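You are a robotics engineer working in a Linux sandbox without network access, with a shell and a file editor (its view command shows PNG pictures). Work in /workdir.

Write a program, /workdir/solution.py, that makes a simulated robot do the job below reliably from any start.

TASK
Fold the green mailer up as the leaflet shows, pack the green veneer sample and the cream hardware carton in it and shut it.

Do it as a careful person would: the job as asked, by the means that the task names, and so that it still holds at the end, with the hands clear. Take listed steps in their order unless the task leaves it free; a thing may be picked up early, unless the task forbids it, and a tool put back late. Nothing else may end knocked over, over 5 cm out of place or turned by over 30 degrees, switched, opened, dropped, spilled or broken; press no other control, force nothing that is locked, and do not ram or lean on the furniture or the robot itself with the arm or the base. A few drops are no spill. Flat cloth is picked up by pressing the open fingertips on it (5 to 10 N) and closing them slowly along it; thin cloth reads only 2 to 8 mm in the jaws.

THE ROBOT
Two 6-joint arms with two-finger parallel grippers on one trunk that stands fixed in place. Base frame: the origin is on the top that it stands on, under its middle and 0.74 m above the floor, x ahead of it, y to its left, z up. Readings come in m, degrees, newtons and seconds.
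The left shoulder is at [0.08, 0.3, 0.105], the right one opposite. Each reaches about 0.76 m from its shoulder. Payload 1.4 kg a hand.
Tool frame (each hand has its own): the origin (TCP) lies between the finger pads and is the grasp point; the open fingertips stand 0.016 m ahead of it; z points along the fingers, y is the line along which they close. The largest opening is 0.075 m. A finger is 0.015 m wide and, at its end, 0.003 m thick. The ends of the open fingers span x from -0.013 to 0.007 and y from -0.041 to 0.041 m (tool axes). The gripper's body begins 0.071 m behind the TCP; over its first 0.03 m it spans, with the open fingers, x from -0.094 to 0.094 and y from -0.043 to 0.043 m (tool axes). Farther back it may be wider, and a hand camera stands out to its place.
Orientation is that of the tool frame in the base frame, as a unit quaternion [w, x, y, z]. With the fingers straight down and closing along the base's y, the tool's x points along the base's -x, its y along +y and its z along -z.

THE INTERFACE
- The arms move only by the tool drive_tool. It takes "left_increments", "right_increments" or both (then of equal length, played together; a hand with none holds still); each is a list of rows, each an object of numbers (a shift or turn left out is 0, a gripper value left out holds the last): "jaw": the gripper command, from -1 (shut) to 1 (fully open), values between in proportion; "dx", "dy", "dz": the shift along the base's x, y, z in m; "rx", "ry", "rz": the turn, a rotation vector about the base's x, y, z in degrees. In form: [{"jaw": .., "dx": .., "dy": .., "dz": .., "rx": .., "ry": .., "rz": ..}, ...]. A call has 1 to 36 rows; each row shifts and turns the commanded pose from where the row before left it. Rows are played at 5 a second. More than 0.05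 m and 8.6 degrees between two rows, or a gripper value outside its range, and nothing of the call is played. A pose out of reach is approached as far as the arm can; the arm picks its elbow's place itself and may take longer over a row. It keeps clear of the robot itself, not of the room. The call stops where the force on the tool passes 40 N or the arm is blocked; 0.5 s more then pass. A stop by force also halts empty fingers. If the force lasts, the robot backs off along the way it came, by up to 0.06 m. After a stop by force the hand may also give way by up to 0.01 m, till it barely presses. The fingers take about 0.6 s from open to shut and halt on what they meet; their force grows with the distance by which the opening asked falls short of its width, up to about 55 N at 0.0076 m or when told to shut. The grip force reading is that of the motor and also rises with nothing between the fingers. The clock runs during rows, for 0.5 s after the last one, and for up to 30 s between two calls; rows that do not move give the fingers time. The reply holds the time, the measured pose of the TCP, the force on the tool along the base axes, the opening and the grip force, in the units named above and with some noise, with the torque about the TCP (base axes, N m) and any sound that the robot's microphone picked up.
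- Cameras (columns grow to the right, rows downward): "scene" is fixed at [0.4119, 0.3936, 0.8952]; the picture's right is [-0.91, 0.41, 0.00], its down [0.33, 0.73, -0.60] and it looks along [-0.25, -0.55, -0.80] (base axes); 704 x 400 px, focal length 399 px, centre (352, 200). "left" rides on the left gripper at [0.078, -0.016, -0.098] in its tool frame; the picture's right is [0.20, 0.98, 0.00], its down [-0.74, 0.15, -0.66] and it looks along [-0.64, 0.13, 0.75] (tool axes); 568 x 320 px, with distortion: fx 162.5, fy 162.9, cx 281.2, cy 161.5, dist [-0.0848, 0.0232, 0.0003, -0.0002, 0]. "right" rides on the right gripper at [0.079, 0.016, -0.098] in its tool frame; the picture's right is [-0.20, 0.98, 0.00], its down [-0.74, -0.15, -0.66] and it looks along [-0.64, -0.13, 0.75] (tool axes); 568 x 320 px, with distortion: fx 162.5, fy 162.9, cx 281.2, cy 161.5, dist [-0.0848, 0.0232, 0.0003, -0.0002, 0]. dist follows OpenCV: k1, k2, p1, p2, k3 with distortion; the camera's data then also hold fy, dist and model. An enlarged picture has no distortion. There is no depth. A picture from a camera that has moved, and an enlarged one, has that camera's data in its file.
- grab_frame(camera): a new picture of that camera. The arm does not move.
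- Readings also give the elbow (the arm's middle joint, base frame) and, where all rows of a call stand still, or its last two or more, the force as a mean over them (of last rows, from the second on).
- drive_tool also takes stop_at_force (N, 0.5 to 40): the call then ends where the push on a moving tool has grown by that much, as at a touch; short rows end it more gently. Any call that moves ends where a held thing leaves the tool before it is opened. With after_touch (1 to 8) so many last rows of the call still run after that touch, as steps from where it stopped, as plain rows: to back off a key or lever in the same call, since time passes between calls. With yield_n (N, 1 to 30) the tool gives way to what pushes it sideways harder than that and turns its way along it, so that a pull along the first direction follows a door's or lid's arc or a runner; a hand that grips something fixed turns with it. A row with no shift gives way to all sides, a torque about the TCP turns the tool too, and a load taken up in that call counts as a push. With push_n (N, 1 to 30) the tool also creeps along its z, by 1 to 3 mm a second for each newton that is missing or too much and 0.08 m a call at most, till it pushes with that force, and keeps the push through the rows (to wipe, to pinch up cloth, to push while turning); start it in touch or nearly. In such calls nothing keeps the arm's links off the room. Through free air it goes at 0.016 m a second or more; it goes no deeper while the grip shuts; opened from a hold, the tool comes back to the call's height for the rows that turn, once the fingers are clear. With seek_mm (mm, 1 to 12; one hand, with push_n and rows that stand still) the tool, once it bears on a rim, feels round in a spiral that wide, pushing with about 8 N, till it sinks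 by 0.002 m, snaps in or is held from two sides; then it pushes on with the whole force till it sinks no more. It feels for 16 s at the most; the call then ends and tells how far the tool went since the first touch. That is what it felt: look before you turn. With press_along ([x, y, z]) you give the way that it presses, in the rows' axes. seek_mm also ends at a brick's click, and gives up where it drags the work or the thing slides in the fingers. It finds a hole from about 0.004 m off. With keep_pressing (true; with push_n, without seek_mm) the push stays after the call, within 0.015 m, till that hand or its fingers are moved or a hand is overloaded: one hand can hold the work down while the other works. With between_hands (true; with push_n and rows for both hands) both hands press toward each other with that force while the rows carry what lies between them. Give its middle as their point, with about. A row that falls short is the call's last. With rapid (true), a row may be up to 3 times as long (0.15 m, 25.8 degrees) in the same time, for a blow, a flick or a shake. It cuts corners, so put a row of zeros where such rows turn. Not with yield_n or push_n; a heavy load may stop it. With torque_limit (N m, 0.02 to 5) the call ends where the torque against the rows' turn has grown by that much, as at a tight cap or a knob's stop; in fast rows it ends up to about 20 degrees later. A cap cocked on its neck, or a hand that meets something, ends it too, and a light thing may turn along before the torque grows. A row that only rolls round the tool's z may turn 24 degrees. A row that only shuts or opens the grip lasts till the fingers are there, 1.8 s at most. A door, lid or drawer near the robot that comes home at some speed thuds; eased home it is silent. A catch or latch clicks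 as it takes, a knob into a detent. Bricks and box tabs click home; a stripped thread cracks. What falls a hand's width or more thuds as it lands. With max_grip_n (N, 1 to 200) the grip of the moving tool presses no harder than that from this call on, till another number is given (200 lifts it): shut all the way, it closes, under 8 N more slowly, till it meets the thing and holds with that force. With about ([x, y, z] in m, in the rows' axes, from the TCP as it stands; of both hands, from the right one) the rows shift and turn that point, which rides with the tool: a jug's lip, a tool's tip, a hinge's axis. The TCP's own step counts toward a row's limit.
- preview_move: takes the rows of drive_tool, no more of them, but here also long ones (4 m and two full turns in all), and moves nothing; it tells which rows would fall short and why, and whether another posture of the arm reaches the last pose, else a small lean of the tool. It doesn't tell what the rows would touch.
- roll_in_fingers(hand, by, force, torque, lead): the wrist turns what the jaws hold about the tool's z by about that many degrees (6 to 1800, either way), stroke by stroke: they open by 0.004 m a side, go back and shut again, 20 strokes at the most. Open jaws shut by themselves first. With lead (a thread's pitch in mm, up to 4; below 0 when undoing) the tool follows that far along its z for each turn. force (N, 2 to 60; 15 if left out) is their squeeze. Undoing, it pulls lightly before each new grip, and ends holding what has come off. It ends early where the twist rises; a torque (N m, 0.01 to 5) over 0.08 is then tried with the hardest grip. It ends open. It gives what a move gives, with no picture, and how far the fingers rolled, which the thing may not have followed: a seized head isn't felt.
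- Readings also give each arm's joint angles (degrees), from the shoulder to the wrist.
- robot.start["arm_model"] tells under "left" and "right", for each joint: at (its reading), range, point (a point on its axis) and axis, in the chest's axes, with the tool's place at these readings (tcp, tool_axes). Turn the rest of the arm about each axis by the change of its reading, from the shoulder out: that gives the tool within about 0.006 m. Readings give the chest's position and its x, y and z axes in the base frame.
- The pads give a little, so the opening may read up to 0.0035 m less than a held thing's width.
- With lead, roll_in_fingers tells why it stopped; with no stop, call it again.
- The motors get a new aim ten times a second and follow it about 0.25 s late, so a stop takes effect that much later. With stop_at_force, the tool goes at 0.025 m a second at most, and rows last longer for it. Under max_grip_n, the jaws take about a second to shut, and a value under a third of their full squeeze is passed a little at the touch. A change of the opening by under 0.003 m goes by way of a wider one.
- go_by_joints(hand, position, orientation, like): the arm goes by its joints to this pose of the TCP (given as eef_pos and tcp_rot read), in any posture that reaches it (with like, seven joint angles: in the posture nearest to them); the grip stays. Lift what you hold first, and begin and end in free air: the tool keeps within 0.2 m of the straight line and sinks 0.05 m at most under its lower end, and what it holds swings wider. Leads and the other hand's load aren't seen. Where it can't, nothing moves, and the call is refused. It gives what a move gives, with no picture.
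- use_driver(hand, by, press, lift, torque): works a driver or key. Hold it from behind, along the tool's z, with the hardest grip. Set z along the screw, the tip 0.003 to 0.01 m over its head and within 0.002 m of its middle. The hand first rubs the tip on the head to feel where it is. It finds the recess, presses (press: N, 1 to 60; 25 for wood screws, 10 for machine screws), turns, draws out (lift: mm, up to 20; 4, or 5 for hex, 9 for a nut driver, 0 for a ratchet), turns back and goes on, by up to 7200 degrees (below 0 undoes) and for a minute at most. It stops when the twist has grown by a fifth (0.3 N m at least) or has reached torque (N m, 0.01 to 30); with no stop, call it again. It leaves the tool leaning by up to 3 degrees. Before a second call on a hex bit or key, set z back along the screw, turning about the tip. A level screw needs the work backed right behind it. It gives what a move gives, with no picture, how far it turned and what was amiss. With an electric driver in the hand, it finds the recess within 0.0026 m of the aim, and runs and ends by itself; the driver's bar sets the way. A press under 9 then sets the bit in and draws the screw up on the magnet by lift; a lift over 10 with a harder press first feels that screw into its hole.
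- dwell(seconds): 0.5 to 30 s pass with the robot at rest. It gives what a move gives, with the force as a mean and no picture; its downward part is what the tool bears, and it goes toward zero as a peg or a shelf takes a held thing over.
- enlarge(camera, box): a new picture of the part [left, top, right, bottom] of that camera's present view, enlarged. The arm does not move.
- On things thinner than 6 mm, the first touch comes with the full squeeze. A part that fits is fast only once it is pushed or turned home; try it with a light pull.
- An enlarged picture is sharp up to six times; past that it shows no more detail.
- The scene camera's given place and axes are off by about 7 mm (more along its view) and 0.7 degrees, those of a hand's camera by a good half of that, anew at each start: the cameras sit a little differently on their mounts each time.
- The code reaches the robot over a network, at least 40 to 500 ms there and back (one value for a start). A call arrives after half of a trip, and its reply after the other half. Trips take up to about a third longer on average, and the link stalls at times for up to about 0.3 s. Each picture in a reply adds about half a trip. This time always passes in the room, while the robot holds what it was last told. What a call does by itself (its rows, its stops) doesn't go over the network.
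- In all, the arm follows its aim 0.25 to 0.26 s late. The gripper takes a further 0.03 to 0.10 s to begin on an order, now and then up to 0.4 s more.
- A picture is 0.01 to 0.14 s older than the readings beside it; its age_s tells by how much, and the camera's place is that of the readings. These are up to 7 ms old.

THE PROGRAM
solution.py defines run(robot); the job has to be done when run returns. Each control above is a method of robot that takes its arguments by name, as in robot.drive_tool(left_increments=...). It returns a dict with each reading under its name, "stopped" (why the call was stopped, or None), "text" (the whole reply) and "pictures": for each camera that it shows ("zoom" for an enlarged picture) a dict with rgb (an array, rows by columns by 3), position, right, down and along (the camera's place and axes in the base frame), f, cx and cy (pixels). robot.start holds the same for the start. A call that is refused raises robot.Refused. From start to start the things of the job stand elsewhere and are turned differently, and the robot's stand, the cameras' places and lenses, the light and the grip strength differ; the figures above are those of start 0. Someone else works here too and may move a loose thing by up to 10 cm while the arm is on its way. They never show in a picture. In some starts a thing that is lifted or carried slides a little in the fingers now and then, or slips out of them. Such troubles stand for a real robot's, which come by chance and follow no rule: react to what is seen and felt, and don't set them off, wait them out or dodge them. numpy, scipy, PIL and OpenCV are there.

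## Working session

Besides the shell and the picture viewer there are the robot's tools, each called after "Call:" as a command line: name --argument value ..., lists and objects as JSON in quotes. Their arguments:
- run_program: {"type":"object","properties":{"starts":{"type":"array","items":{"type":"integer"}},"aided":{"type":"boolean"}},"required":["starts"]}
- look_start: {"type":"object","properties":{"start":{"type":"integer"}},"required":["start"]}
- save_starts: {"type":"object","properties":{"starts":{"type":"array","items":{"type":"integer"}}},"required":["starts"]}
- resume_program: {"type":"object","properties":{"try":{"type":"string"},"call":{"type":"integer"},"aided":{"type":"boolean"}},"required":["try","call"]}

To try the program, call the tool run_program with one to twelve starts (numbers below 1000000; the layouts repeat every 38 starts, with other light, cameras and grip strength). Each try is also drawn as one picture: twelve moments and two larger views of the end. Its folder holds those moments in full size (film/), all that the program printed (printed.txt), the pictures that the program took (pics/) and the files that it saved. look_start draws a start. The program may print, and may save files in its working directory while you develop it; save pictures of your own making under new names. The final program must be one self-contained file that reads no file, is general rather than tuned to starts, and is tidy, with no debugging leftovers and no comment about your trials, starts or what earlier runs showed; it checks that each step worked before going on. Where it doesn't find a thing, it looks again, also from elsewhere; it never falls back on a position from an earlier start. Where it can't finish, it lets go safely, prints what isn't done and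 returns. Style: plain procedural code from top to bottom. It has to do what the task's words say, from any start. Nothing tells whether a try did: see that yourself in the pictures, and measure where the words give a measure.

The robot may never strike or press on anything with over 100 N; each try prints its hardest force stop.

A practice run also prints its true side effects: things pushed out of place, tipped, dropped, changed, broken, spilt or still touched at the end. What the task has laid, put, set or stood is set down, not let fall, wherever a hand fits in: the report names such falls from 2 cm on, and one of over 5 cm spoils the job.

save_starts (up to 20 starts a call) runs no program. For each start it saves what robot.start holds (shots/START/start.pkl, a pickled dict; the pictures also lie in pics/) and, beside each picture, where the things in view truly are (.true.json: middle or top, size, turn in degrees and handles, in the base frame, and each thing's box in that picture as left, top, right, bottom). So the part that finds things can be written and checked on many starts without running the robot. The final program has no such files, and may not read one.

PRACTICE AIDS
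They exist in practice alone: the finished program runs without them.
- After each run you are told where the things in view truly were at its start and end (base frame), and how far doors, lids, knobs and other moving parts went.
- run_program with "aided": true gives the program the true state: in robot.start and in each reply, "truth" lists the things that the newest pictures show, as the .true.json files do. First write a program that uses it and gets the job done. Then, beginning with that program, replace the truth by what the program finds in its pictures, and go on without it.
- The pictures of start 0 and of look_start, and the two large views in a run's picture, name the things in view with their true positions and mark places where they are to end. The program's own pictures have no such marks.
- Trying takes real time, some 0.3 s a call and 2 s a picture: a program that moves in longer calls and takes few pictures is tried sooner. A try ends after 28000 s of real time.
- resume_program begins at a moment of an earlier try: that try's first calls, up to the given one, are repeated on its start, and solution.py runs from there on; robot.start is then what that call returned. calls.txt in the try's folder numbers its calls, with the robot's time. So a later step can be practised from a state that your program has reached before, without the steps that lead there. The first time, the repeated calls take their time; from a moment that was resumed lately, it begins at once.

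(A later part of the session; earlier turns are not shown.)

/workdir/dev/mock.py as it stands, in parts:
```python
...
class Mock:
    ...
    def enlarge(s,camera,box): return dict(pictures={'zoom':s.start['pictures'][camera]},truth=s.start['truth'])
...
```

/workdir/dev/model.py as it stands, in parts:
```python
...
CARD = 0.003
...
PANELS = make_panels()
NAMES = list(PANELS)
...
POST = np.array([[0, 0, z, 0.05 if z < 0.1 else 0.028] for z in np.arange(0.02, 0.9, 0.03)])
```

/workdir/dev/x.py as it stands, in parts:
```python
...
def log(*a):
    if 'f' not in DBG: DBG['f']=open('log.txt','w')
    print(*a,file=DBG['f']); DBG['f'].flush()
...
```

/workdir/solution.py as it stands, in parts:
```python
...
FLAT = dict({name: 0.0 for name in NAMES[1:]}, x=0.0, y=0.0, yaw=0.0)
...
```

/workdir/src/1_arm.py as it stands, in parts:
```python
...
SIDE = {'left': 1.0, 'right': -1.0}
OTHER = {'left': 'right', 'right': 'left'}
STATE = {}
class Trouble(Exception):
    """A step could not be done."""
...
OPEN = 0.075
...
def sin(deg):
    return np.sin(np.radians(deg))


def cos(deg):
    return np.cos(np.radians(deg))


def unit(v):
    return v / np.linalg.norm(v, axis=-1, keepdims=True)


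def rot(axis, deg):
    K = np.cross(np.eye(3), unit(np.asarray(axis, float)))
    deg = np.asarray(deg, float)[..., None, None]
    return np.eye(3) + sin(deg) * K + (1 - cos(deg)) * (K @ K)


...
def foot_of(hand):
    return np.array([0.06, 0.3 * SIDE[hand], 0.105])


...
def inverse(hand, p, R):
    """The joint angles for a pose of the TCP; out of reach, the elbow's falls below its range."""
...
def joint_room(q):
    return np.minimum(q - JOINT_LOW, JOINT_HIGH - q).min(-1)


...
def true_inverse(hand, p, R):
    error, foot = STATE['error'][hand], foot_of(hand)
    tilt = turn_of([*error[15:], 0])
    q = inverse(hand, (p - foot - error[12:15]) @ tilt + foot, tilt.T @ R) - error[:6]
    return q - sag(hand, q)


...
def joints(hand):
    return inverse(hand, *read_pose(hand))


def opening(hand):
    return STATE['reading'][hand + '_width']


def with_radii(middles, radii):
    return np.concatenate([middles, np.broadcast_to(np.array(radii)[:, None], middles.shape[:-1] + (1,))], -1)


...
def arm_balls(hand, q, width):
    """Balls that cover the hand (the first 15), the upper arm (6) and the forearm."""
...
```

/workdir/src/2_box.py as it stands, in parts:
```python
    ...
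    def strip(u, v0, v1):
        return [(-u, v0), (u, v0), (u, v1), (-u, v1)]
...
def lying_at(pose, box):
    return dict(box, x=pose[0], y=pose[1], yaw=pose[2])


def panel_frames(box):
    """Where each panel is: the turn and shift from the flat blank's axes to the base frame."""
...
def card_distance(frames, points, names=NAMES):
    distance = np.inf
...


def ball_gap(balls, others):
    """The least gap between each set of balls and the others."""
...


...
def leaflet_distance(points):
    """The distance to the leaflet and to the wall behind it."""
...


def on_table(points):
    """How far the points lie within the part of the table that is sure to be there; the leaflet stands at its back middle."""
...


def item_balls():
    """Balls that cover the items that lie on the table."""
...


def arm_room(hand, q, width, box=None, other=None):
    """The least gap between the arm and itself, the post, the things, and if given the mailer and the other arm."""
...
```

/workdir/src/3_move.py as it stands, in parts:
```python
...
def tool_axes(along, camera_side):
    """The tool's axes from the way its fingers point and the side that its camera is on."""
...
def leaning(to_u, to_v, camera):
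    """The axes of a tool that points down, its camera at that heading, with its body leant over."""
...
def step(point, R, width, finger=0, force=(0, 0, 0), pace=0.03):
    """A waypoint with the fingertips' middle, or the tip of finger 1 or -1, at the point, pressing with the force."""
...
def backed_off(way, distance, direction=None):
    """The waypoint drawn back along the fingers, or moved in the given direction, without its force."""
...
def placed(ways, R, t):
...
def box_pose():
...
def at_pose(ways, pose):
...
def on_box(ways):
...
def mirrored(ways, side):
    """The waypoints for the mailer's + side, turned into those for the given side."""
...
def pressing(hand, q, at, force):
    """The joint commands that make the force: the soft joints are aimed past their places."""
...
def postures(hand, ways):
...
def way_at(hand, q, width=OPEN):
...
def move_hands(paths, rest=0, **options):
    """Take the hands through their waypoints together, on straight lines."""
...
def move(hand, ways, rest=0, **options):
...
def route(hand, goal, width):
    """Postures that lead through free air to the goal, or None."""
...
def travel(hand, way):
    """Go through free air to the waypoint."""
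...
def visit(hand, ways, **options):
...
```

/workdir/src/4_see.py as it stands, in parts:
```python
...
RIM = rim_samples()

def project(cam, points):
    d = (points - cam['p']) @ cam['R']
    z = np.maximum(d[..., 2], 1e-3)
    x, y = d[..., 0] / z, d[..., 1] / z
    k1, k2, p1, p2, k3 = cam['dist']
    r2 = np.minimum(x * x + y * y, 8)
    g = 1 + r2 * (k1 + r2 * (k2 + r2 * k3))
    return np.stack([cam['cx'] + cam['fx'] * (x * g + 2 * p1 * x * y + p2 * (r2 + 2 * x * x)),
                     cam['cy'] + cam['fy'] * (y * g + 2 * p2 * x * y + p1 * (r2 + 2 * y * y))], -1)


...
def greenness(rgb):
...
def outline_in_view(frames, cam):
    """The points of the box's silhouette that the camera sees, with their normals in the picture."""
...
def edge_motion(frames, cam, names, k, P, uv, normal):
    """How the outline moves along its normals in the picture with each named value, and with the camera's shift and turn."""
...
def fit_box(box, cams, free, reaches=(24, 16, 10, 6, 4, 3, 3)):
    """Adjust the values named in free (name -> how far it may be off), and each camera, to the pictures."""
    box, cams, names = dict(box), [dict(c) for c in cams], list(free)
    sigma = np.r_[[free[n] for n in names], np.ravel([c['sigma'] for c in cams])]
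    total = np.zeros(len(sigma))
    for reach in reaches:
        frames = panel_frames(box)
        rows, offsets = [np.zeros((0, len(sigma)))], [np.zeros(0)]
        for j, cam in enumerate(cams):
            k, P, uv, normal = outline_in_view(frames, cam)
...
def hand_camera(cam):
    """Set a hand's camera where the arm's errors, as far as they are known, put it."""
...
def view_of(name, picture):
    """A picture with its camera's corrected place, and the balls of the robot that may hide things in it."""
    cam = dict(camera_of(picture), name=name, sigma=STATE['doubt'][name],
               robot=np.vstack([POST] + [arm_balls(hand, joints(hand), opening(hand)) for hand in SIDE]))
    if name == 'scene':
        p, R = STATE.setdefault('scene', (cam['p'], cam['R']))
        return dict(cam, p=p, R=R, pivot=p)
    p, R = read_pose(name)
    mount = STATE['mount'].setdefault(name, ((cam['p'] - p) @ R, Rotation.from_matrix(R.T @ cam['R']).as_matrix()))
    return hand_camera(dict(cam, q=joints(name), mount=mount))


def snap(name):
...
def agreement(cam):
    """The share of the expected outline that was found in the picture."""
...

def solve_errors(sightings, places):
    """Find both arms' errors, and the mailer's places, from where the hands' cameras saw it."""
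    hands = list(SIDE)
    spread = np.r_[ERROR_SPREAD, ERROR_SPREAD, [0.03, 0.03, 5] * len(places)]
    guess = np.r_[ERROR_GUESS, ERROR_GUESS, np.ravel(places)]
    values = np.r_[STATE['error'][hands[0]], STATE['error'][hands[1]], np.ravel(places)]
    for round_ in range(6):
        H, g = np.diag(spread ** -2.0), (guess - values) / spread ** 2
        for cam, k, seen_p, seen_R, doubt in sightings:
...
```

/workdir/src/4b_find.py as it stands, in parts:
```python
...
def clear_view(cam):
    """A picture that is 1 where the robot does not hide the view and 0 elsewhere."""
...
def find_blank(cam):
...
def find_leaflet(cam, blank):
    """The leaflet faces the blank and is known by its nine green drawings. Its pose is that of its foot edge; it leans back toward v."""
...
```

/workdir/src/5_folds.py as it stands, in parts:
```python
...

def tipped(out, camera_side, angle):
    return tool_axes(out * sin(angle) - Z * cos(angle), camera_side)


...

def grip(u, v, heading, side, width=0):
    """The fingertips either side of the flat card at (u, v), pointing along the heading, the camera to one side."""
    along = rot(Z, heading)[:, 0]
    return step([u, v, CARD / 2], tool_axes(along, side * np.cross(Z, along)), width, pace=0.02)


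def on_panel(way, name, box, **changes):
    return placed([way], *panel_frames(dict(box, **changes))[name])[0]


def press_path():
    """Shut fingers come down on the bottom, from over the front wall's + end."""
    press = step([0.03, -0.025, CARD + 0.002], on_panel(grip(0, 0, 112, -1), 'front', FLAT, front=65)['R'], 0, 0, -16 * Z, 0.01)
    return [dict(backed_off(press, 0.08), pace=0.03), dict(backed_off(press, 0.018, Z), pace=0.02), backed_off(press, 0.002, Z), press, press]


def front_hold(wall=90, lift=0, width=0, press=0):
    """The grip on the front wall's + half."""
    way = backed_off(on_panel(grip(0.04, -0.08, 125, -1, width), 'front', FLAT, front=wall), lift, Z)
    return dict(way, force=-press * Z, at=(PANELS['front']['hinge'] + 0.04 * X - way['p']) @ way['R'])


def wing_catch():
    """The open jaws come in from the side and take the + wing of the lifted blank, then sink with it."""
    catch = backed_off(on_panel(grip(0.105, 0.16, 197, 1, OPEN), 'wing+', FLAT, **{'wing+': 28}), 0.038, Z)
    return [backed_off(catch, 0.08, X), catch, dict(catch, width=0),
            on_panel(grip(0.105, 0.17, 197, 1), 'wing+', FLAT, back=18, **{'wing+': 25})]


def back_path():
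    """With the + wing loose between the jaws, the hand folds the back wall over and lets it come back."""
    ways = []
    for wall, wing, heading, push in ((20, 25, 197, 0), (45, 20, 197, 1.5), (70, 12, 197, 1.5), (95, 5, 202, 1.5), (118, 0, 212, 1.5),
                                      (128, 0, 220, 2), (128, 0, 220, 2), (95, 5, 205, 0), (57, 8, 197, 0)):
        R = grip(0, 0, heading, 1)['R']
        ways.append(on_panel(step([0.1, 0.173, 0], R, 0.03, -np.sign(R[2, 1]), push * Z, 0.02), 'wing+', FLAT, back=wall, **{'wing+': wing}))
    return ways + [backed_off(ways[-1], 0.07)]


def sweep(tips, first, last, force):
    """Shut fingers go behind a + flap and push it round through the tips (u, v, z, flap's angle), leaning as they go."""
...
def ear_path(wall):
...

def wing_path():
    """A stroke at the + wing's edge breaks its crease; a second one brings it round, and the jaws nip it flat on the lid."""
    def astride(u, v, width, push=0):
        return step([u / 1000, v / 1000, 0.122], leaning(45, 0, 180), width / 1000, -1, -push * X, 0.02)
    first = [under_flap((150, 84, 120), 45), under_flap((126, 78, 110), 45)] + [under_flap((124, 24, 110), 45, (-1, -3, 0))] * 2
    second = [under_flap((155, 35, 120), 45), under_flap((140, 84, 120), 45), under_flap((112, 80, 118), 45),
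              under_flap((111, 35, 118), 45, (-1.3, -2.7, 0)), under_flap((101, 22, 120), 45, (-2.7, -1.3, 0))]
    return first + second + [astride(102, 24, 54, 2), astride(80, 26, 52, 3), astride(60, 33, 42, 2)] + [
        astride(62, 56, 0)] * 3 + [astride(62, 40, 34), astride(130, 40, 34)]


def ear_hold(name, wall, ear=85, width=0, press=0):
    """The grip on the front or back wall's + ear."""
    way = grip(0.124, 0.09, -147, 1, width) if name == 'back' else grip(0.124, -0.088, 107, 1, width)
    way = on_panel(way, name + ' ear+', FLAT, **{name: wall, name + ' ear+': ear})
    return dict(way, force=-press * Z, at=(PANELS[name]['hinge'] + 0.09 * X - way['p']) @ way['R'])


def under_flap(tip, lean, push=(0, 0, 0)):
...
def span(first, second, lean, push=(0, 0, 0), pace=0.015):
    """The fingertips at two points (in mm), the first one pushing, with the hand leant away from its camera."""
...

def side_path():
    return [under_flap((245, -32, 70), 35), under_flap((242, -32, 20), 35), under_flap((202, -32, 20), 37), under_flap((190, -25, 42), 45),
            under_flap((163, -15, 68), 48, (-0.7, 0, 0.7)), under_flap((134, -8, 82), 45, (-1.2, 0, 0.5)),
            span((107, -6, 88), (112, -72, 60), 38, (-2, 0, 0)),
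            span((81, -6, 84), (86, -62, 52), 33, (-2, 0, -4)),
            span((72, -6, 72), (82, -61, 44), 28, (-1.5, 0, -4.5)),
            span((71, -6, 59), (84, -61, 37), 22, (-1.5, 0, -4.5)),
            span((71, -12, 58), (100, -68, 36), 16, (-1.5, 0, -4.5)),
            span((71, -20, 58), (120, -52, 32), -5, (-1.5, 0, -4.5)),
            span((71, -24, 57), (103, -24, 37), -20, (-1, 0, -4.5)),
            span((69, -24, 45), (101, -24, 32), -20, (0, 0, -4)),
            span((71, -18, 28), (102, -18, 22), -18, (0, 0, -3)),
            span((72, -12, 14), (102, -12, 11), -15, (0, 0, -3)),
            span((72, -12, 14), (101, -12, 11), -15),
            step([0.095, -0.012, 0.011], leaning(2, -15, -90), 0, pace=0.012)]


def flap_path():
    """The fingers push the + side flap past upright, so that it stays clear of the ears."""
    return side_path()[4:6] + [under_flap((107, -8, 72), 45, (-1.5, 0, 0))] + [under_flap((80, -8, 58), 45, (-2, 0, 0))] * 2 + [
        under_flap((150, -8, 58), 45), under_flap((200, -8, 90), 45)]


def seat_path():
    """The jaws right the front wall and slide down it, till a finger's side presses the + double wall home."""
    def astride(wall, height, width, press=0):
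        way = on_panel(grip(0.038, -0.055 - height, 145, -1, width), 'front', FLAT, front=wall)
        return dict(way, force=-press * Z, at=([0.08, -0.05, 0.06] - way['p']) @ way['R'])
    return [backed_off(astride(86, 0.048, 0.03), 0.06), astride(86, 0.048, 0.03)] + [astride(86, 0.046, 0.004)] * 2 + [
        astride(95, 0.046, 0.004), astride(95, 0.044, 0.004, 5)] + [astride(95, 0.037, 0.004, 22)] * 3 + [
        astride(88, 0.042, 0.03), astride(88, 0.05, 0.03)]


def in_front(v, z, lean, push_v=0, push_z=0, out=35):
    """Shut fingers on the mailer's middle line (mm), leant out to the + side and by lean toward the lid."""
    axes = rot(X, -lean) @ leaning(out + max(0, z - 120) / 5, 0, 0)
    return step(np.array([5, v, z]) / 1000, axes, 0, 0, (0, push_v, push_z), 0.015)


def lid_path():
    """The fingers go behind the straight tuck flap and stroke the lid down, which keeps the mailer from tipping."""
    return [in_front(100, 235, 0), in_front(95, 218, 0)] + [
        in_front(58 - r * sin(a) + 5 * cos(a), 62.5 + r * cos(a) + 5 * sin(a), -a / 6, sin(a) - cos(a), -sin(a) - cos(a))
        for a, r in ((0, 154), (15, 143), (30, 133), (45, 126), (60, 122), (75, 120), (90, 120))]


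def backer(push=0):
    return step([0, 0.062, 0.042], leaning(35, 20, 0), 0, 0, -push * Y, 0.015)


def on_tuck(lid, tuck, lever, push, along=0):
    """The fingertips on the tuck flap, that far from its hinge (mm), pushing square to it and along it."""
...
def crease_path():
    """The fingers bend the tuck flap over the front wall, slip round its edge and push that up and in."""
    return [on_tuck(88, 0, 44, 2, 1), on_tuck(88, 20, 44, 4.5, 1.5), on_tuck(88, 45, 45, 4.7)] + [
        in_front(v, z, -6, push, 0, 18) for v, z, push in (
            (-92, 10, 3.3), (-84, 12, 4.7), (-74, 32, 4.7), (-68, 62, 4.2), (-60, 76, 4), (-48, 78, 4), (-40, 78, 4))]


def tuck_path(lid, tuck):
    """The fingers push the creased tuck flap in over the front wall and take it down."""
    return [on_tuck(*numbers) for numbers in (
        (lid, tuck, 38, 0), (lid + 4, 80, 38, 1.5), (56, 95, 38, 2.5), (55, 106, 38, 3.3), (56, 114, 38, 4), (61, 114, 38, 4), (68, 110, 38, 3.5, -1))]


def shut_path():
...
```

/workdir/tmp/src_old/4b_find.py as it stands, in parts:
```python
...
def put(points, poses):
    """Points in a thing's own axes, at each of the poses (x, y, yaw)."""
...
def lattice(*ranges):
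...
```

```bash
cd /workdir && rm src/6_steps.py && python3 - <<'E'
p='/workdir/src/5_folds.py'; s=open(p).read()
def swap(name,new):
    global s
    a=s.index('def %s('%name); b=s.index('\n\n\n',a); s=s[:a]+new.strip('\n')+s[b:]
a=s.index('def tipped'); b=s.index('def grip(')
s=s[:a]+'''def tipped(angle):
    """The axes of a tool whose jaws close along v, its fingers tipped by the angle toward the front wall's edge."""
    return tool_axes(-Y * sin(angle) - Z * cos(angle), X)


def pinch_path(wall, u):
    """One finger presses beside the front wall's hinge, the other nips its edge, and the hand tips over and back."""
    reach = 0.0608 * cos(wall)
    outer, wide = -np.sign(tipped(0)[1, 1]), min(OPEN, reach + 0.014)
    beside = np.array([u, -0.0615 - reach, 0])
    heel = beside + wide * Y + CARD * Z
    ways = [step(beside + 0.06 * Z, tipped(-6), wide, outer),
            step(beside + 0.008 * Z, tipped(-6), wide, outer, pace=0.02),
            step(beside, tipped(-6), wide, outer, -4 * Z, pace=0.004),
            step((beside + heel) / 2, tipped(-3.5), wide, 0, -16 * Z)]
    for share in (0.25, 0.5, 0.75, 1, 1):
        width = wide - share * 0.005
        way = step(heel - Y * width / 2 * (1 - 0.6 * share) - 0.001 * Z, tipped(share - 3.5), width, -0.6 * share * outer, -18 * Z)
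        ways.append(dict(way, width=wide - 0.016 * share))
    for angle, press in [(a, 18) for a in np.r_[0, np.linspace(4, 55, 8)]] + [(55, 6), (12, 5)]:
        way = step(heel + 0.003 * sin(angle) * Z, tipped(angle), wide - 0.005 - 0.003 * sin(angle), -outer, -press * Z, 0.016)
        ways.append(dict(way, width=wide - 0.022))
    return ways + [step(heel + 0.004 * Z, tipped(5), OPEN, -outer), step(heel + 0.07 * Z, tipped(0), OPEN, -outer)]


def overfold_path(wall, u):
    """The closing jaws stand the half raised front wall up, and the hand bends it on past upright."""
    hinge, inner, wide = np.array([u, -0.0565, CARD / 2]), np.sign(tipped(0)[1, 1]), min(OPEN, 0.0608 * cos(wall) + 0.018)
    heel = hinge + [0, 0.004, CARD / 2]
    ways = [step(heel + height * Z, tipped(0), wide, inner) for height in (0.07, 0.008)]
    ways += [step(heel, tipped(0), width, inner, -12 * Z, 0.005) for width in (wide, 0.003, 0.003)]
    ways += [step(hinge - 0.009 * tipped(angle)[:, 2], tipped(angle), 0, 0, -4 * Z, 0.02) for angle in (0, 40, 40)]
    ways += [step(hinge + 0.011 * Z, tipped(-6), width, pace=0.02) for width in (0, 0.04, 0.04, 0.04)]
    return ways + [backed_off(ways[-1], 0.07)]


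'''+s[b:]
swap('press_path','''
def front_hold(hold, wall, lift=0, width=0, press=0):
    """The grip on the front wall. A hold is the hand, the side that it comes from and its fingers' heading."""
    _, side, heading = hold
    u = 0.04 if heading < 130 else 0.025
    way = backed_off(on_panel(grip(u, -0.08, heading, -1, width), 'front', front=wall), lift, Z)
    return mirrored([dict(way, force=-press * Z, at=(PANELS['front']['hinge'] + u * X - way['p']) @ way['R'])], side)[0]
''')
a=s.index('def front_hold(wall=90'); b=s.index('def wing_catch')
s=s[:a]+'''def hold_path(hold, wall):
    astride = front_hold(hold, wall, width=0.04)
    return [backed_off(astride, 0.06), astride] + [front_hold(hold, wall)] * 3


def press_path(hold):
    """Shut fingers come down on the bottom, from over the front wall."""
    press = step([0.03 * hold[1], -0.025, CARD + 0.002], front_hold((*hold[:2], hold[2] - 10), 65)['R'], 0, 0, -16 * Z, 0.01)
    return [dict(backed_off(press, 0.08), pace=0.03), dict(backed_off(press, 0.018, Z), pace=0.02), backed_off(press, 0.002, Z), press, press]


'''+s[b:]
swap('on_panel','''
def on_panel(way, name, **angles):
    return placed([way], *panel_frames(dict(FLAT, **angles))[name])[0]
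''')
s=s.replace("', FLAT, ","', ").replace("backed_off(catch, 0.08, X)","backed_off(catch, 0.065, X)").replace("return ways + [backed_off(ways[-1], 0.07)]\n\n\ndef sweep","return ways + [backed_off(ways[-1], 0.06)]\n\n\ndef sweep")
swap('wing_path','''
def wing_path():
    """A stroke at the + wing's edge breaks its crease; a second one brings it round, and the jaws nip it flat on the lid."""
    def tip(u, v, z, push=(0, 0, 0), width=0):
        return step(np.array([u, v, z]) / 1000, leaning(50, 0, 0), width / 1000, 1, push, 0.02)
    first = [tip(150, 84, 120), tip(126, 78, 112)] + [tip(124, 24, 112, (-1, -3, 0))] * 2
    second = [tip(155, 35, 120), tip(140, 84, 120), tip(112, 80, 120), tip(111, 35, 120, (-1.3, -2.7, 0)), tip(101, 22, 124, (-2.7, -1.3, 0))]
    nip = [tip(102, 24, 128, -2 * X, 54), tip(80, 26, 130, -3 * X, 52), tip(63, 33, 132, -2 * X, 42)] + [tip(65, 56, 132)] * 3
    return first + second + nip + [tip(65, 40, 132, width=34), tip(130, 40, 132, width=34)]
''')
a=s.index('def side_path'); b=s.index('def seat_path')
s=s[:a]+'''def flap_path():
    """The fingers go under the + side flap of the lifted blank and push it past upright."""
    return [under_flap(*numbers) for numbers in (
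        ((245, -32, 70), 35), ((242, -32, 20), 35), ((202, -32, 20), 37), ((190, -25, 42), 45), ((163, -15, 68), 48, (-0.7, 0, 0.7)),
        ((134, -8, 82), 45, (-1.2, 0, 0.5)), ((107, -8, 72), 45, (-1.5, 0, 0)), ((80, -8, 58), 45, (-2, 0, 0)),
        ((80, -8, 58), 45, (-2, 0, 0)), ((150, -8, 58), 45), ((205, -8, 90), 45))]


def roll_path(first):
    """One finger rolls the + inner wall over the ears, then the jaws slide down the double wall and squeeze it.

    On the first side, the other finger keeps the front wall upright meanwhile and then swings round the corner.
    """
    if first:
        ways = [under_flap((212, -15, 64), 45)] + flap_path()[4:6] + [span(*numbers) for numbers in (
            ((107, -6, 88), (112, -72, 60), 38, (-2, 0, 0)), ((81, -6, 84), (86, -62, 52), 33, (-2, 0, -4)),
            ((72, -6, 72), (82, -61, 44), 28, (-1.5, 0, -4.5)), ((71, -6, 59), (84, -61, 37), 22, (-1.5, 0, -4.5)),
            ((71, -12, 58), (100, -68, 36), 16, (-1.5, 0, -4.5)), ((71, -20, 58), (120, -52, 32), -5, (-1.5, 0, -4.5)))]
    else:
        ways = [span(*numbers) for numbers in (
            ((212, -14, 64), (213, -14, 63), -15), ((163, -14, 68), (164, -14, 67), -15, (-0.7, 0, 0.7)),
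            ((134, -14, 82), (135, -14, 81), -20, (-1.2, 0, 0.5)), ((107, -14, 88), (140, -14, 60), -20, (-2, 0, 0)),
            ((81, -14, 84), (118, -14, 58), -20, (-2, 0, -4)), ((72, -14, 72), (109, -14, 49), -20, (-1.5, 0, -4.5)))]
    return ways + [span(*numbers) for numbers in (
        ((71, -24, 57), (103, -24, 37), -20, (-1, 0, -4.5)), ((69, -24, 45), (101, -24, 32), -20, (0, 0, -4)),
        ((71, -18, 28), (102, -18, 22), -18, (0, 0, -3)), ((72, -12, 14), (102, -12, 11), -15, (0, 0, -3)),
        ((72, -12, 14), (101, -12, 11), -15))] + [
        step([0.095, -0.012, 0.011], leaning(2, -15, -90), width, pace=0.012) for width in (0, 0, 0, 0.03, 0.03)] + [
        step([0.098, -0.033, 0.088], leaning(2, -15, -90), 0.03)]


'''+s[b:]
open(p,'w').write(s)
E
cat > src/6_plan.py <<'E'
# ---------------------------------------------------------------- choosing where the mailer should lie

HOLDS = list(product(SIDE, (1, -1), (125, 100, 135)))
PLACES = lattice(np.arange(0.12, 0.53, 0.015), np.arange(-0.42, 0.43, 0.015), range(-198, 20, 6))


def wrapped(change):
    """A change of pose, with its turn taken the short way round."""
    return change - 360 * np.round(change / 360 * Z)


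def room_at(hand, ways, poses, room=30.0, other=None):
    """For each pose of the ways, the arm's least room on them: in degrees at a joint or in millimetres round the arm."""
    room, turns = np.zeros(len(poses)) + room, rot(Z, poses[:, 2])
    for exact, way in product((False, True), ways):
        live = np.flatnonzero(room > 0)
        if not len(live):
            break
        p, R = turns[live] @ way['p'] + poses[live] * [1, 1, 0], turns[live] @ way['R']
        if exact:
            q = true_inverse(hand, p, R)
            room[live] = np.min([room[live], joint_room(q), joint_room(pressing(hand, q, way['at'], turns[live] @ way['force'])),
                                 1000 * arm_room(hand, q, way['width'], other=other)], 0)
        else:
            room[live[joint_room(inverse(hand, p, R)) < -3]] = 0
    return room


def mailer_room(poses):
    """For each pose, how far (mm) the mailer keeps from the things round it and its bottom from the table's edge."""
    rim = rim_points(panel_frames(lying_at(0 * Z, STATE['box'])))[::6]
    points = with_radii(put(rim, poses), [0.012] * len(rim))
    feet = [[*foot_of(hand)[:2], z, 0.055] for hand in SIDE for z in (0.03, 0.1)]
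    return 1000 * np.min([leaflet_distance(points[..., :3]).min(-1) - 0.012, ball_gap(points, item_balls()),
                          ball_gap(points[..., rim[:, 2] > 0.015, :], np.vstack([POST[:8], feet])),
                          on_table(put(np.array([[0, 0.06, 0], [0, -0.04, 0]]), poses)).min(-1) + 0.005], 0)


def gap_between(hand, ways, other_ways, pose):
    """The least gap (mm) between the two arms on their ways, and between their links and the mailer."""
    balls = [arm_balls(h, postures(h, at_pose([backed_off(way, 0) for way in path], pose)), 0)
             for h, path in ((hand, ways), (OTHER[hand], other_ways))]
    links = np.vstack(balls)[:, 16:]
    card = card_distance(panel_frames(lying_at(pose, STATE['box'])), links[..., :3]) - links[..., 3]
    return 1000 * min(ball_gap(balls[0], np.vstack(balls[1])).min() + 0.02, card.min() + 0.01)


def best_place(jobs, helps):
    """Choose one of the jobs (hand, side, ways), the other hand's hold and the mailer's pose that leave the arms the most room.

    helps(hold, side) gives the ways of the other hand.
    """
    change = wrapped(PLACES - box_pose())
    poses = box_pose() + np.vstack([0 * Z, change])
    effort = np.r_[-1.5, 12 * np.hypot(*change.T[:2]) + 0.02 * abs(change[:, 2])]
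    best, choice = -99, None
    for hand, side, ways in jobs:
        room = room_at(hand, ways, poses, 16)
        room[room > 0] = np.minimum(room[room > 0], 2 * mailer_room(poses[room > 0]))
        for hold in (hold for hold in HOLDS if hold[0] != hand):
            other_ways = helps(hold, side)
            both = room_at(hold[0], hold_path(hold, easy_wall())[:3:2] + other_ways, poses, room)
            toll = effort + (hold != STATE['hold']) + 2 * (hold[1] == side) + 1.5 * (hold[2] != 125) + 999 * (both <= 0)
            for i in np.argsort(toll - both)[:10]:
                if both[i] - toll[i] > best:
                    least = min(both[i], gap_between(hand, ways, other_ways, poses[i]))
                    if least > 0 and least - toll[i] > best:
                        best, choice = least - toll[i], ((hand, side, ways), hold, poses[i], least)
    if choice is None:
        raise Trouble('there is no place where both hands reach the mailer')
    return choice


def easy_wall():
    """The angle at which the front wall is held while the mailer is moved."""
    return np.clip(STATE['box']['front'] + 5, 68, 88)


def next_stroke(goal, last_hold):
    """The hold for the next stroke on the mailer's way to the goal, the number of poses that it lasts, and the whole way."""
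    start, rng = box_pose(), np.random.default_rng(0)
    change = wrapped(goal - start)
    least, choice = 50, None
    for count, enough in ((1, 2.5), (100, 4.5), (500, 50)):
        changes = change - np.outer(np.arange(count) % 2, Z) * 360 * np.sign(change[2]) * (abs(change[2]) > 100)
        corners = start + np.linspace(0, 1, 4)[:, None, None] * changes
        corners[1:3, 1:] += (rng.normal(size=(count - 1, 3)) + rng.normal(size=(2, count - 1, 3))) * [0.035, 0.05, 15]
        length = (np.linalg.norm(np.diff(corners, axis=0) * [1, 1, 0.004], axis=2)).sum(0)
        steps = int(np.median(length) / 0.075) + 1
        tracks = np.concatenate([np.linspace(a, b, steps, endpoint=False) for a, b in zip(corners, corners[1:])] + [corners[3:]])
        clear = mailer_room(tracks)
        free = (clear >= min(0, clear[0, 0]) - 1).all(0)
        if not free.any():
            continue
        tracks, length = tracks[:, free], length[free]
        room = np.stack([room_at(hold[0], hold_path(hold, easy_wall())[:3:2], tracks.reshape(-1, 3),
                                 other=arm_balls(OTHER[hold[0]], STATE['rest'][OTHER[hold[0]]], OPEN)) for hold in HOLDS], -1)
        toll = np.where(room > 0, np.exp(-abs(room) / 3), 99).reshape(len(tracks), -1, len(HOLDS))
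        to_go, swaps = toll[-1] + [last_hold not in (None, hold) for hold in HOLDS], []
        for here in toll[-2::-1]:
            stay = here + to_go
            to_go = np.minimum(stay, 1 + 3 * here + (stay + 2 * here).min(1, keepdims=True))
            swaps.insert(0, to_go < stay)
        cost = stay + length[:, None] + [hold != STATE['hold'] for hold in HOLDS]
        track, k = np.unravel_index(cost.argmin(), cost.shape)
        if cost.min() < least:
            least, choice = cost.min(), (HOLDS[k], ([swap[track, k] for swap in swaps[1:]] + [True]).index(True) + 2, tracks[:, track])
        if least < enough:
            return choice
    raise Trouble('there is no way to slide the mailer to where it is needed')


E
cat > src/7_look.py <<'E'
# ---------------------------------------------------------------- looking

def choose_rest(hand):
    """A posture with the hand high and out of the way."""
    q = lattice((-25, -55, -85, 0), (-35, -20, -50, 0), [105], [75], [90], [0])
    STATE['rest'][hand] = q[np.minimum(arm_room(hand, q, OPEN), 0.05).argmax()]


def rest(hand):
    if abs(STATE['command'][hand] - STATE['rest'][hand]).max() > 3:
        travel(hand, way_at(hand, STATE['rest'][hand]))


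def viewpoints(hand, target, distances, tilts=(15, 30, 45, 60)):
    """Postures in free air from which the hand's camera sees the target past the fingers."""
    distance, heading, tilt, roll = lattice(distances, range(0, 360, 30), tilts, range(0, 360, 30)).T
    sight = rot(Z, heading) @ rot(Y, tilt) @ rot(Z, roll) @ tool_axes(-Z, X)
    R = sight @ rot(Y, 14)
    q = true_inverse(hand, target - distance[:, None] * sight[:, :, 2] - R @ STATE['mount'][hand][0], R)
    q = q[joint_room(q) > 8]
    return q[arm_room(hand, q, OPEN, STATE['box'], arm_balls(OTHER[hand], joints(OTHER[hand]), OPEN)) > 0.025]


def imagined(hand, q):
    """The hand's camera as it would be in the posture."""
    balls = np.vstack([POST, arm_balls(hand, q, OPEN), arm_balls(OTHER[hand], joints(OTHER[hand]), OPEN)])
    return hand_camera(dict(STATE['camera'][hand], q=q, robot=balls))


def insight(cam, free):
    """How much a picture from the camera would tell about the free values."""
    frames = panel_frames(STATE['box'])
    J = np.hstack(edge_motion(frames, cam, list(free), *outline_in_view(frames, cam))) * np.r_[list(free.values()), cam['sigma']]
    return -np.log(np.diag(np.linalg.inv(0.05 * J.T @ J + np.eye(J.shape[1])))[:len(free)] + 0.002).sum()


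def go_to_best(hand, q, scores):
    for i in np.argsort(scores)[::-1][:6]:
        if route(hand, q[i], OPEN):
            return travel(hand, way_at(hand, q[i]))
    raise Trouble('the %s hand finds no place to look from' % hand)


def mailer_views(hand, distances):
    box = STATE['box']
    q = viewpoints(hand, put(np.array([[0, 0.01, 0.05 * sin(box['back'])]]), box_pose())[0], distances)
    return q[STATE['chance'].permutation(len(q))[:70]]


def close_up():
    """The scene camera's enlarged picture of the mailer, in a list that is empty where it is out of view."""
    cam = dict(STATE['camera']['scene'], p=STATE['scene'][0], R=STATE['scene'][1])
    uv, size = project(cam, rim_points(panel_frames(STATE['box']))), cam['rgb'].shape[1::-1]
    low, high = np.clip([uv.min(0) - 22, uv.max(0) + 22], 0, size).astype(int).tolist()
    if min(np.subtract(high, low)) < 30:
        return []
    return [view_of('scene', STATE['robot'].enlarge(camera='scene', box=low + high)['pictures']['zoom'])]


def measure(cams, unsure=()):
    """Fit the mailer to the pictures; the unsure panels may stand at any angle. Gives how well the first picture agrees."""
    free = dict({name: 8 if name in unsure else 2 for name in NAMES[1:] if abs(STATE['box'][name]) > 3 or name in unsure},
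                x=0.006, y=0.006, yaw=2.5)
    box, cams, _ = fit_box(match_green(STATE['box'], cams, unsure), cams, free, (10, 6, 4, 3, 3))
    STATE['box'] = box
    return agreement(cams[0])


def look(*unsure, hand=None):
    """Measure the mailer with a free hand's camera; where the picture does not agree, look again from elsewhere."""
    hand = OTHER[STATE['hold'][0]] if STATE['hold'] else hand or nearer_hand(box_pose())
    free, cams, before = dict(dict.fromkeys(unsure, 15), x=0.006, y=0.006, yaw=2.5), [], STATE['box']
    for _ in range(3):
        q = mailer_views(hand, (0.22, 0.28, 0.36))
        away = abs(q - STATE['command'][hand]).max(1, initial=0)
        go_to_best(hand, q, [insight(imagined(hand, posture), free) for posture in q] + np.minimum(away, 90) / (15 if cams else -60))
        cams = [snap(hand)] + cams + close_up() * (not cams)
        STATE['box'] = lying_at(box_pose(), before)
        if measure(cams, unsure) > 0.5:
            return
    raise Trouble('the mailer does not look as expected')


def nearer_hand(place):
    return 'left' if place[1] > 0 else 'right'


def calibrate(hand, count):
    """Look at the mailer from several postures, to find it and the arm's errors."""
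    for _ in range(count):
        used = [cam['q'] for cam, *_ in STATE['sightings'] if cam['name'] == hand]
        q = mailer_views(hand, (0.2, 0.26, 0.32) if used else (0.36,))
        if len(q) < 20:
            q = mailer_views(hand, (0.32, 0.4, 0.48))
        sight = np.array([len(outline_in_view(panel_frames(STATE['box']), imagined(hand, posture))[0]) for posture in q])
        novelty = np.min([np.linalg.norm((q - old) * [1, 1, 1, 1, 1, 0.5], axis=1) for old in used], 0) if used else 1
        go_to_best(hand, q, sight * novelty)
        cam = dict(snap(hand), sigma=[0.01] * 3 + [4] * 3)
        STATE['pictures'].append(cam)
        box = match_green(STATE['box'], [cam], ())
        box, (fitted,), doubt = fit_box(box, [cam], dict(front=4 if box['front'] > 3 else 0.1, back=0.1))
        if agreement(fitted) > 0.5:
            R, t = panel_frames(box)['base']
            STATE['sightings'].append((cam, len(STATE['places']) - 1, (fitted['p'] - t) @ R, R.T @ fitted['R'], doubt[2:, 2:]))
            STATE['places'] = list(solve_errors(STATE['sightings'], STATE['places']))
            STATE['box'] = lying_at(STATE['places'][-1], box)


def find_mailer():
    """Find the blank and the leaflet, then set the arms' and the scene camera's errors right."""
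    STATE['camera'] = {name: view_of(name, picture) for name, picture in STATE['robot'].start['pictures'].items()}
    blanks, leaflets = [], []
    for turn in range(2):
        cam = snap('scene') if turn else STATE['camera']['scene']
        blanks.append(find_blank(cam))
        seen, score = max(blanks, key=lambda found: found[1])
        leaflets.append(find_leaflet(cam, seen))
        STATE.update(box=lying_at(seen, FLAT), leaflet=max(leaflets, key=lambda found: found[1])[0], places=[seen])
        for hand in SIDE:
            choose_rest(hand)
            rest(hand)
    if score < 0.25:
        raise Trouble('the mailer is not in view')
    close = close_up()
    for hand in (nearer_hand(seen), OTHER[nearer_hand(seen)]):
        calibrate(hand, 5)
        rest(hand)
    R, t = panel_frames(match_green(lying_at(seen, FLAT), close, ()))['base']
    turn = rot(Z, STATE['box']['yaw']) @ R.T
    p = box_pose() * [1, 1, 0] + turn @ (cam['p'] - t)
    fitted = fit_box(STATE['box'], [dict(close[0], p=p, R=turn @ cam['R'], pivot=p, sigma=[0.007] * 3 + [0.7] * 3)], {})[1][0]
    STATE['scene'] = fitted['p'], fitted['R']
    STATE['pictures'].append(dict(cam, p=fitted['p'], R=fitted['R']))
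    STATE['leaflet'] = max((find_leaflet(dict(view, p=fitted['p'], R=fitted['R']), box_pose()) for view in (cam, STATE['camera']['scene'])),
                           key=lambda found: found[1])[0]


E
python3 - <<'E'
p='/workdir/src/4_see.py'; s=open(p).read()
s=s.replace('''def project(''','''def rim_points(frames):
    R, t = (np.array([frames[name][j] for name in NAMES])[RIM[:, 0].astype(int)] for j in (0, 1))
    return t + np.einsum('nij,nj->ni', R[:, :, :2], RIM[:, 1:3]) + R[:, :, 2] * CARD / 2


def project(''').replace("sigma=STATE['doubt'][name]","sigma=[0.002 if name == 'scene' else 0.0008] * 3 + [0.15] * 3")
open(p,'w').write(s)
E
cat >> src/4b_find.py <<'E'
def match_green(box, cams, unsure):
    """Move the mailer and swing its unsure panels till it covers the green in the pictures best."""
    views = []
    for cam in cams:
        scale = min(1, 300 * np.linalg.norm(cam['p'] - [box['x'], box['y'], 0]) / cam['fx'])
        green = np.tanh((greenness(cam['rgb']) - 0.085) / 0.04) * clear_view(cam)
        views.append((cam, scale, cv2.resize(green, None, fx=scale, fy=scale, interpolation=cv2.INTER_AREA)))
    splits = np.flatnonzero(np.diff(RIM[:, 0])) + 1

    def cover(trial):
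        points, total = rim_points(panel_frames(trial)), 0
        for cam, scale, green in views:
            shape = np.zeros(green.shape, np.uint8)
            for outline in np.split(np.clip((project(cam, points) + 0.5) * scale * 8 - 4, -2e4, 2e4).astype(np.int32), splits):
                cv2.fillPoly(shape, [outline], 1, shift=3)
            total += green[shape > 0].sum()
        return total - 0.25 * sum(abs(trial[name] - box[name]) * (1000 if name in 'xy' else 1) for name in box)
    best = dict(box)
    for size in (4, 2, 2, 1):
        for name in ['x', 'y', 'yaw'] + list(unsure):
            values = best[name] + size * (0.0025 if name in 'xy' else 1.5) * np.arange(-3, 4)
            if name in unsure and size > 1:
                values = np.r_[best[name], 0:115:8]
            best = max((dict(best, **{name: value}) for value in values), key=cover)
    return best


E
cat > src/8_steps.py <<'E'
# ---------------------------------------------------------------- holding and sliding the mailer

def held(wall, **options):
    """The holding hand's waypoint, for the pose at which it has the mailer."""
    return at_pose([front_hold(STATE['hold'], wall, **options)], STATE['held at'])[0]


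def hold_wall(wall, **options):
    move(STATE['hold'][0], [held(wall, **options)], rest=1)
    STATE['box']['front'] = wall


def release():
    """Let go of the front wall."""
    if STATE['hold']:
        wall = 88 if STATE['locked'] else min(68, STATE['box']['front'])
        hold, STATE['hold'], STATE['box']['front'] = STATE['hold'], None, 88 if STATE['locked'] else min(63, wall)
        away, astride, shut = at_pose(hold_path(hold, wall)[:3], STATE['held at'])
        move(hold[0], [shut, astride, astride, away])


def take_hold(hold):
    if hold != STATE['hold']:
        if STATE['hold']:
            release()
            rest(OTHER[hold[0]])
            look('front', hand=hold[0])
        rest(OTHER[hold[0]])
        visit(hold[0], on_box(hold_path(hold, easy_wall())), rest=1, max_grip_n=200)
        if not 0.001 < opening(hold[0]) < 0.005:
            raise Trouble('the front wall is not in the jaws')
        STATE.update({'hold': hold, 'held at': box_pose()})
        STATE['box']['front'] = easy_wall()


def bring(goal, last_hold=None):
    """Slide the mailer to the goal by its front wall, changing the hold where an arm runs out of room."""
    for _ in range(9):
        if (abs(wrapped(goal - box_pose())) < [0.008, 0.008, 3]).all():
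            return
        hold, count, poses = next_stroke(goal, last_hold)
        wall = easy_wall()
        take_hold(hold)
        rest(OTHER[hold[0]])
        lag = STATE['held at'] - box_pose()
        move(hold[0], [held(wall)] + [at_pose([front_hold(hold, wall)], pose + lag)[0] for pose in poses[1:count]], rest=1)
        STATE.update({'held at': poses[count - 1] + lag, 'box': dict(lying_at(poses[count - 1], STATE['box']), front=wall)})
        look()
    raise Trouble('the mailer does not come to where it is needed')


def arrange(jobs, helps):
    """Lay the mailer where one of the jobs can be done, and give that job and the hold for it."""
    job, hold, goal = best_place(jobs, helps)[:3]
    bring(goal, hold)
    return (*job, hold)


def side_of(name):
    return 1 if name[-1] == '+' else -1


def jobs_for(ways, sides=(1, -1)):
    """The ways for the + side as jobs on the given sides, each for the hand that faces that side while the lid is away."""
    return [(hand, -SIDE[hand], mirrored(ways, -SIDE[hand])) for hand in SIDE if -SIDE[hand] in sides]


def drag(goal):
    """Press on the flat blank's middle and slide it to the goal."""
    poses = np.linspace(box_pose(), goal, 6)
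    options = [(hand, step([0, 0.045, CARD], leaning(0, 0, turn), 0, force=-8 * Z, pace=0.02)) for hand in SIDE for turn in range(0, 360, 30)]
    rooms = [room_at(hand, [press, backed_off(press, 0.04)], poses).min() for hand, press in options]
    if max(rooms) <= 0:
        raise Trouble('no hand can slide the blank')
    hand, press = options[np.argmax(rooms)]
    first, last = at_pose([press], poses[0]) + at_pose([press], goal)
    rest(OTHER[hand])
    visit(hand, [backed_off(first, 0.04), backed_off(first, 0.008), dict(first, pace=0.004), last, backed_off(last, 0), backed_off(last, 0.04)])
    STATE['box'] = lying_at(goal, STATE['box'])
    look(hand=hand)


# ---------------------------------------------------------------- the folds

def raise_front_wall(name):
    wall = STATE['box'][name]
    path = pinch_path(wall, 0.03) if wall < 35 else overfold_path(wall, 0.03)
    options = [(hand, mirrored(path, side)) for hand in SIDE for side in (1, -1)]
    shifts = lattice(*[np.arange(-12, 13) * 0.02 if wall < 5 else [0]] * 2, [0])
    poses = box_pose() + shifts
    clear = np.where(shifts.any(1), mailer_room(poses), 10)
    rooms = np.array([room_at(hand, ways, poses, np.minimum(clear, 10)) for hand, ways in options])
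    k, i = np.unravel_index(np.where(rooms > 0, rooms - 3 * shifts.any(1) - 10 * np.linalg.norm(shifts, axis=1), -99).argmax(), rooms.shape)
    hand, ways = options[k]
    if rooms[k, i] <= 0:
        raise Trouble('no hand reaches the front wall')
    if shifts[i].any():
        return drag(poses[i])
    if hand != STATE['worker']:
        STATE['worker'] = hand
        rest(OTHER[hand])
        look(hand=hand)
    ways = on_box(ways)
    if wall < 35:
        visit(hand, ways, max_grip_n=22)
    else:
        visit(hand, ways[:5], max_grip_n=22)
        move(hand, ways[5:], max_grip_n=200)
    STATE['box'][name] = wall + 20 if wall < 35 else 65


def raise_back_wall(name):
    """One hand lifts the blank so that the other can take a wing; then it presses the bottom down while the other folds."""
    hand, side, ways, hold = arrange(jobs_for(wing_catch() + back_path()), back_wall_help)
    take_hold(hold)
    beside, astride, shut, low = on_box(ways[:4])
    travel(hand, beside)
    for lift in (0.12, 0.145, 0.095, 0.17):
        move(hold[0], [held(52, lift=lift)], rest=3)
        move(hand, [astride, shut], rest=2, max_grip_n=200)
        if opening(hand) > 0.001:
            break
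        move(hand, [astride, beside])
    else:
        return hold_wall(68)
    move_hands({hand: [low], hold[0]: [held(68)]})
    wing = 'wing+' if side > 0 else 'wing-'
    STATE['box'].update({'front': 68, name: 18, wing: 25})
    release()
    press = on_box(press_path(hold))
    move(hold[0], press)
    move(hand, on_box(ways[4:]))
    move(hold[0], press[2::-1])
    STATE['box'][name] = 58
    STATE['worker'] = hand


def back_wall_help(hold, side):
    return [front_hold(hold, 52, 0.13)] + press_path(hold)


def fold_ear(name):
    hand, _, ways, hold = arrange(jobs_for(ear_path(name.split()[0]), [side_of(name)]), lambda hold, side: [front_hold(hold, 90, press=12)])
    take_hold(hold)
    hold_wall(90, press=12)
    visit(hand, on_box(ways))
    STATE['box'][name] = 60


def raise_flap(name):
    """One hand lifts the blank so that the other gets under the side flap."""
    hand, _, ways, hold = arrange(jobs_for(flap_path(), [side_of(name)]),
                                  lambda hold, side: [front_hold(hold, 70, 0.075), front_hold(hold, 54, press=8)])
    take_hold(hold)
    ways = on_box(ways)
    visit(hand, ways[:2])
    hold_wall(70, lift=0.075)
    move(hand, ways[2:3])
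    move_hands({hand: ways[3:4] * 3, hold[0]: [held(60, lift=0.025), held(54), held(54, press=8)]})
    move(hand, ways[4:])
    STATE['box'].update({'front': 55, name: 52})


def roll_first_wall(name):
    """While the rolling hand keeps the front wall upright, the other changes over to a back ear and rights the back wall."""
    def ear_ways(side):
        wall, ear = STATE['box']['back'], STATE['box']['back ear-' if side > 0 else 'back ear+'] + 3
        astride, loose = ear_hold(wall, ear, 0.03), ear_hold(86, 85, 0.016)
        return mirrored([backed_off(astride, 0.06), astride] + [ear_hold(wall, ear)] * 3 + [
            ear_hold(wall + 3, 85, press=8), ear_hold(89, 85, press=10), loose, loose, backed_off(loose, 0.06)], -side)
    hand, side, ways, hold = arrange(jobs_for(roll_path(True) + seat_path(), [side_of(name)]),
                                     lambda hold, side: hold_path(hold, 86)[:3:2] + ear_ways(side))
    take_hold(hold)
    hold_wall(68, press=8)
    visit(hand, on_box(ways[:4]), max_grip_n=200)
    hold_wall(89, press=10)
    move(hand, on_box(ways[4:5]))
    STATE['hold'] = None
    move(hold[0], [at_pose(hold_path(hold, 86), STATE['held at'])[k] for k in (2, 1, 1, 0)])
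    STATE['box'].update({'front': 86, **{part + name[-1]: angle for part, angle in (('outer', 90), ('top', 24), ('inner', 20), ('front ear', 90), ('back ear', 90))}})
    look(hand=hold[0])
    ear = on_box(ear_ways(side))
    visit(hold[0], ear[:5], rest=1, max_grip_n=200)
    if opening(hold[0]) < 0.001:
        raise Trouble('the back ear is not in the jaws')
    move(hold[0], ear[5:7], rest=1)
    lock_wall(name, hand, on_box(ways[5:-len(seat_path())]))
    move(hold[0], ear[7:])


def roll_second_wall(name):
    hand, _, ways, hold = arrange(jobs_for(roll_path(False) + seat_path(), [side_of(name)]), lambda hold, side: [front_hold(hold, 88, press=10)])
    take_hold(hold)
    hold_wall(88, press=10)
    travel(hand, on_box(ways)[0])
    lock_wall(name, hand, on_box(ways[1:-len(seat_path())]))


def lock_wall(name, hand, ways):
    """Roll the inner wall down along the ways and press it home; its tabs click into their slots."""
    STATE['clicks'] = 0
    move(hand, ways, max_grip_n=200)
    STATE['box'].update({'front': 86, 'back': 88, **{part + name[-1]: 90 for part in ('outer', 'top', 'inner', 'front ear', 'back ear')}})
    for _ in range(3):
        if not STATE['clicks']:
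            visit(hand, on_box(mirrored(seat_path(), side_of(name))))
    if STATE['clicks']:
        STATE['locked'].append(name)


def fold_wing(name):
    hand, _, ways, hold = arrange(jobs_for(wing_path(), [side_of(name)]), lambda hold, side: [front_hold(hold, 88, press=10)])
    take_hold(hold)
    hold_wall(88, press=10)
    visit(hand, on_box(ways), max_grip_n=200)
    STATE['box'][name] = 92


def shut_lid(name):
    """One hand lays the lid over, creases the tuck flap and tucks it in, while the other backs the mailer."""
    def backing(hold, side):
        return mirrored([backed_off(backer(), 0.06, unit(Y + 3 * Z)), backer()], -side)

    def against_backer(path):
        for way in path:
            move_hands({hand: on_box(mirrored([way], side)), hold[0]: on_box(mirrored([backer(way['force'][1])], -side))})
    hand, side, _, hold = arrange(jobs_for(lid_path() + crease_path() + tuck_path(52, 66) + shut_path()), backing)
    release()
    look(hand=hand)
    rest(hold[0])
    visit(hand, on_box(mirrored(lid_path(), side)))
    STATE['box'][name] = 88
    look(hand=hold[0])
    visit(hold[0], on_box(backing(hold, side)))
    move(hand, [backed_off(STATE['way'][hand], 0.01, Z)] + on_box(mirrored([backed_off(crease_path()[0], 0.015, Z)], side)))
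    against_backer(crease_path() + tuck_path(52, 66) + shut_path())
    move(hold[0], on_box(backing(hold, side)[:1]))
    STATE['box']['tuck'] = 90


E
python3 - <<'E'
p='/workdir/src/5_folds.py'; s=open(p).read()
def swap(name,new):
    global s
    a=s.index('def %s('%name); b=s.index('\n\n\n',a); s=s[:a]+new.strip('\n')+s[b:]
swap('ear_hold','''
def ear_hold(wall, ear, width=0, press=0):
    """The grip on the back wall's + ear."""
    way = on_panel(grip(0.124, 0.09, -147, 1, width), 'back ear+', **{'back': wall, 'back ear+': ear})
    return dict(way, force=-press * Z, at=(PANELS['back']['hinge'] + 0.09 * X - way['p']) @ way['R'])
''')
s=s.replace("astride(88, 0.042, 0.03), astride(88, 0.05, 0.03)]","astride(88, 0.042, 0.03), astride(88, 0.05, 0.03), backed_off(astride(88, 0.055, 0.03), 0.04)]")
s=s.replace("(-48, 78, 4), (-40, 78, 4))]","(-48, 78, 4), (-40, 78, 4),\n            (-75, 78, 0), (-105, 85, 0))]")
s=s.replace("    return [on_tuck(*numbers) for numbers in (\n        (lid","    return [backed_off(on_tuck(lid, tuck, 38, 0), 0.025, unit(Z - Y))] + [on_tuck(*numbers) for numbers in (\n        (lid")
open(p,'w').write(s)
E
```

```text
(no output)
```

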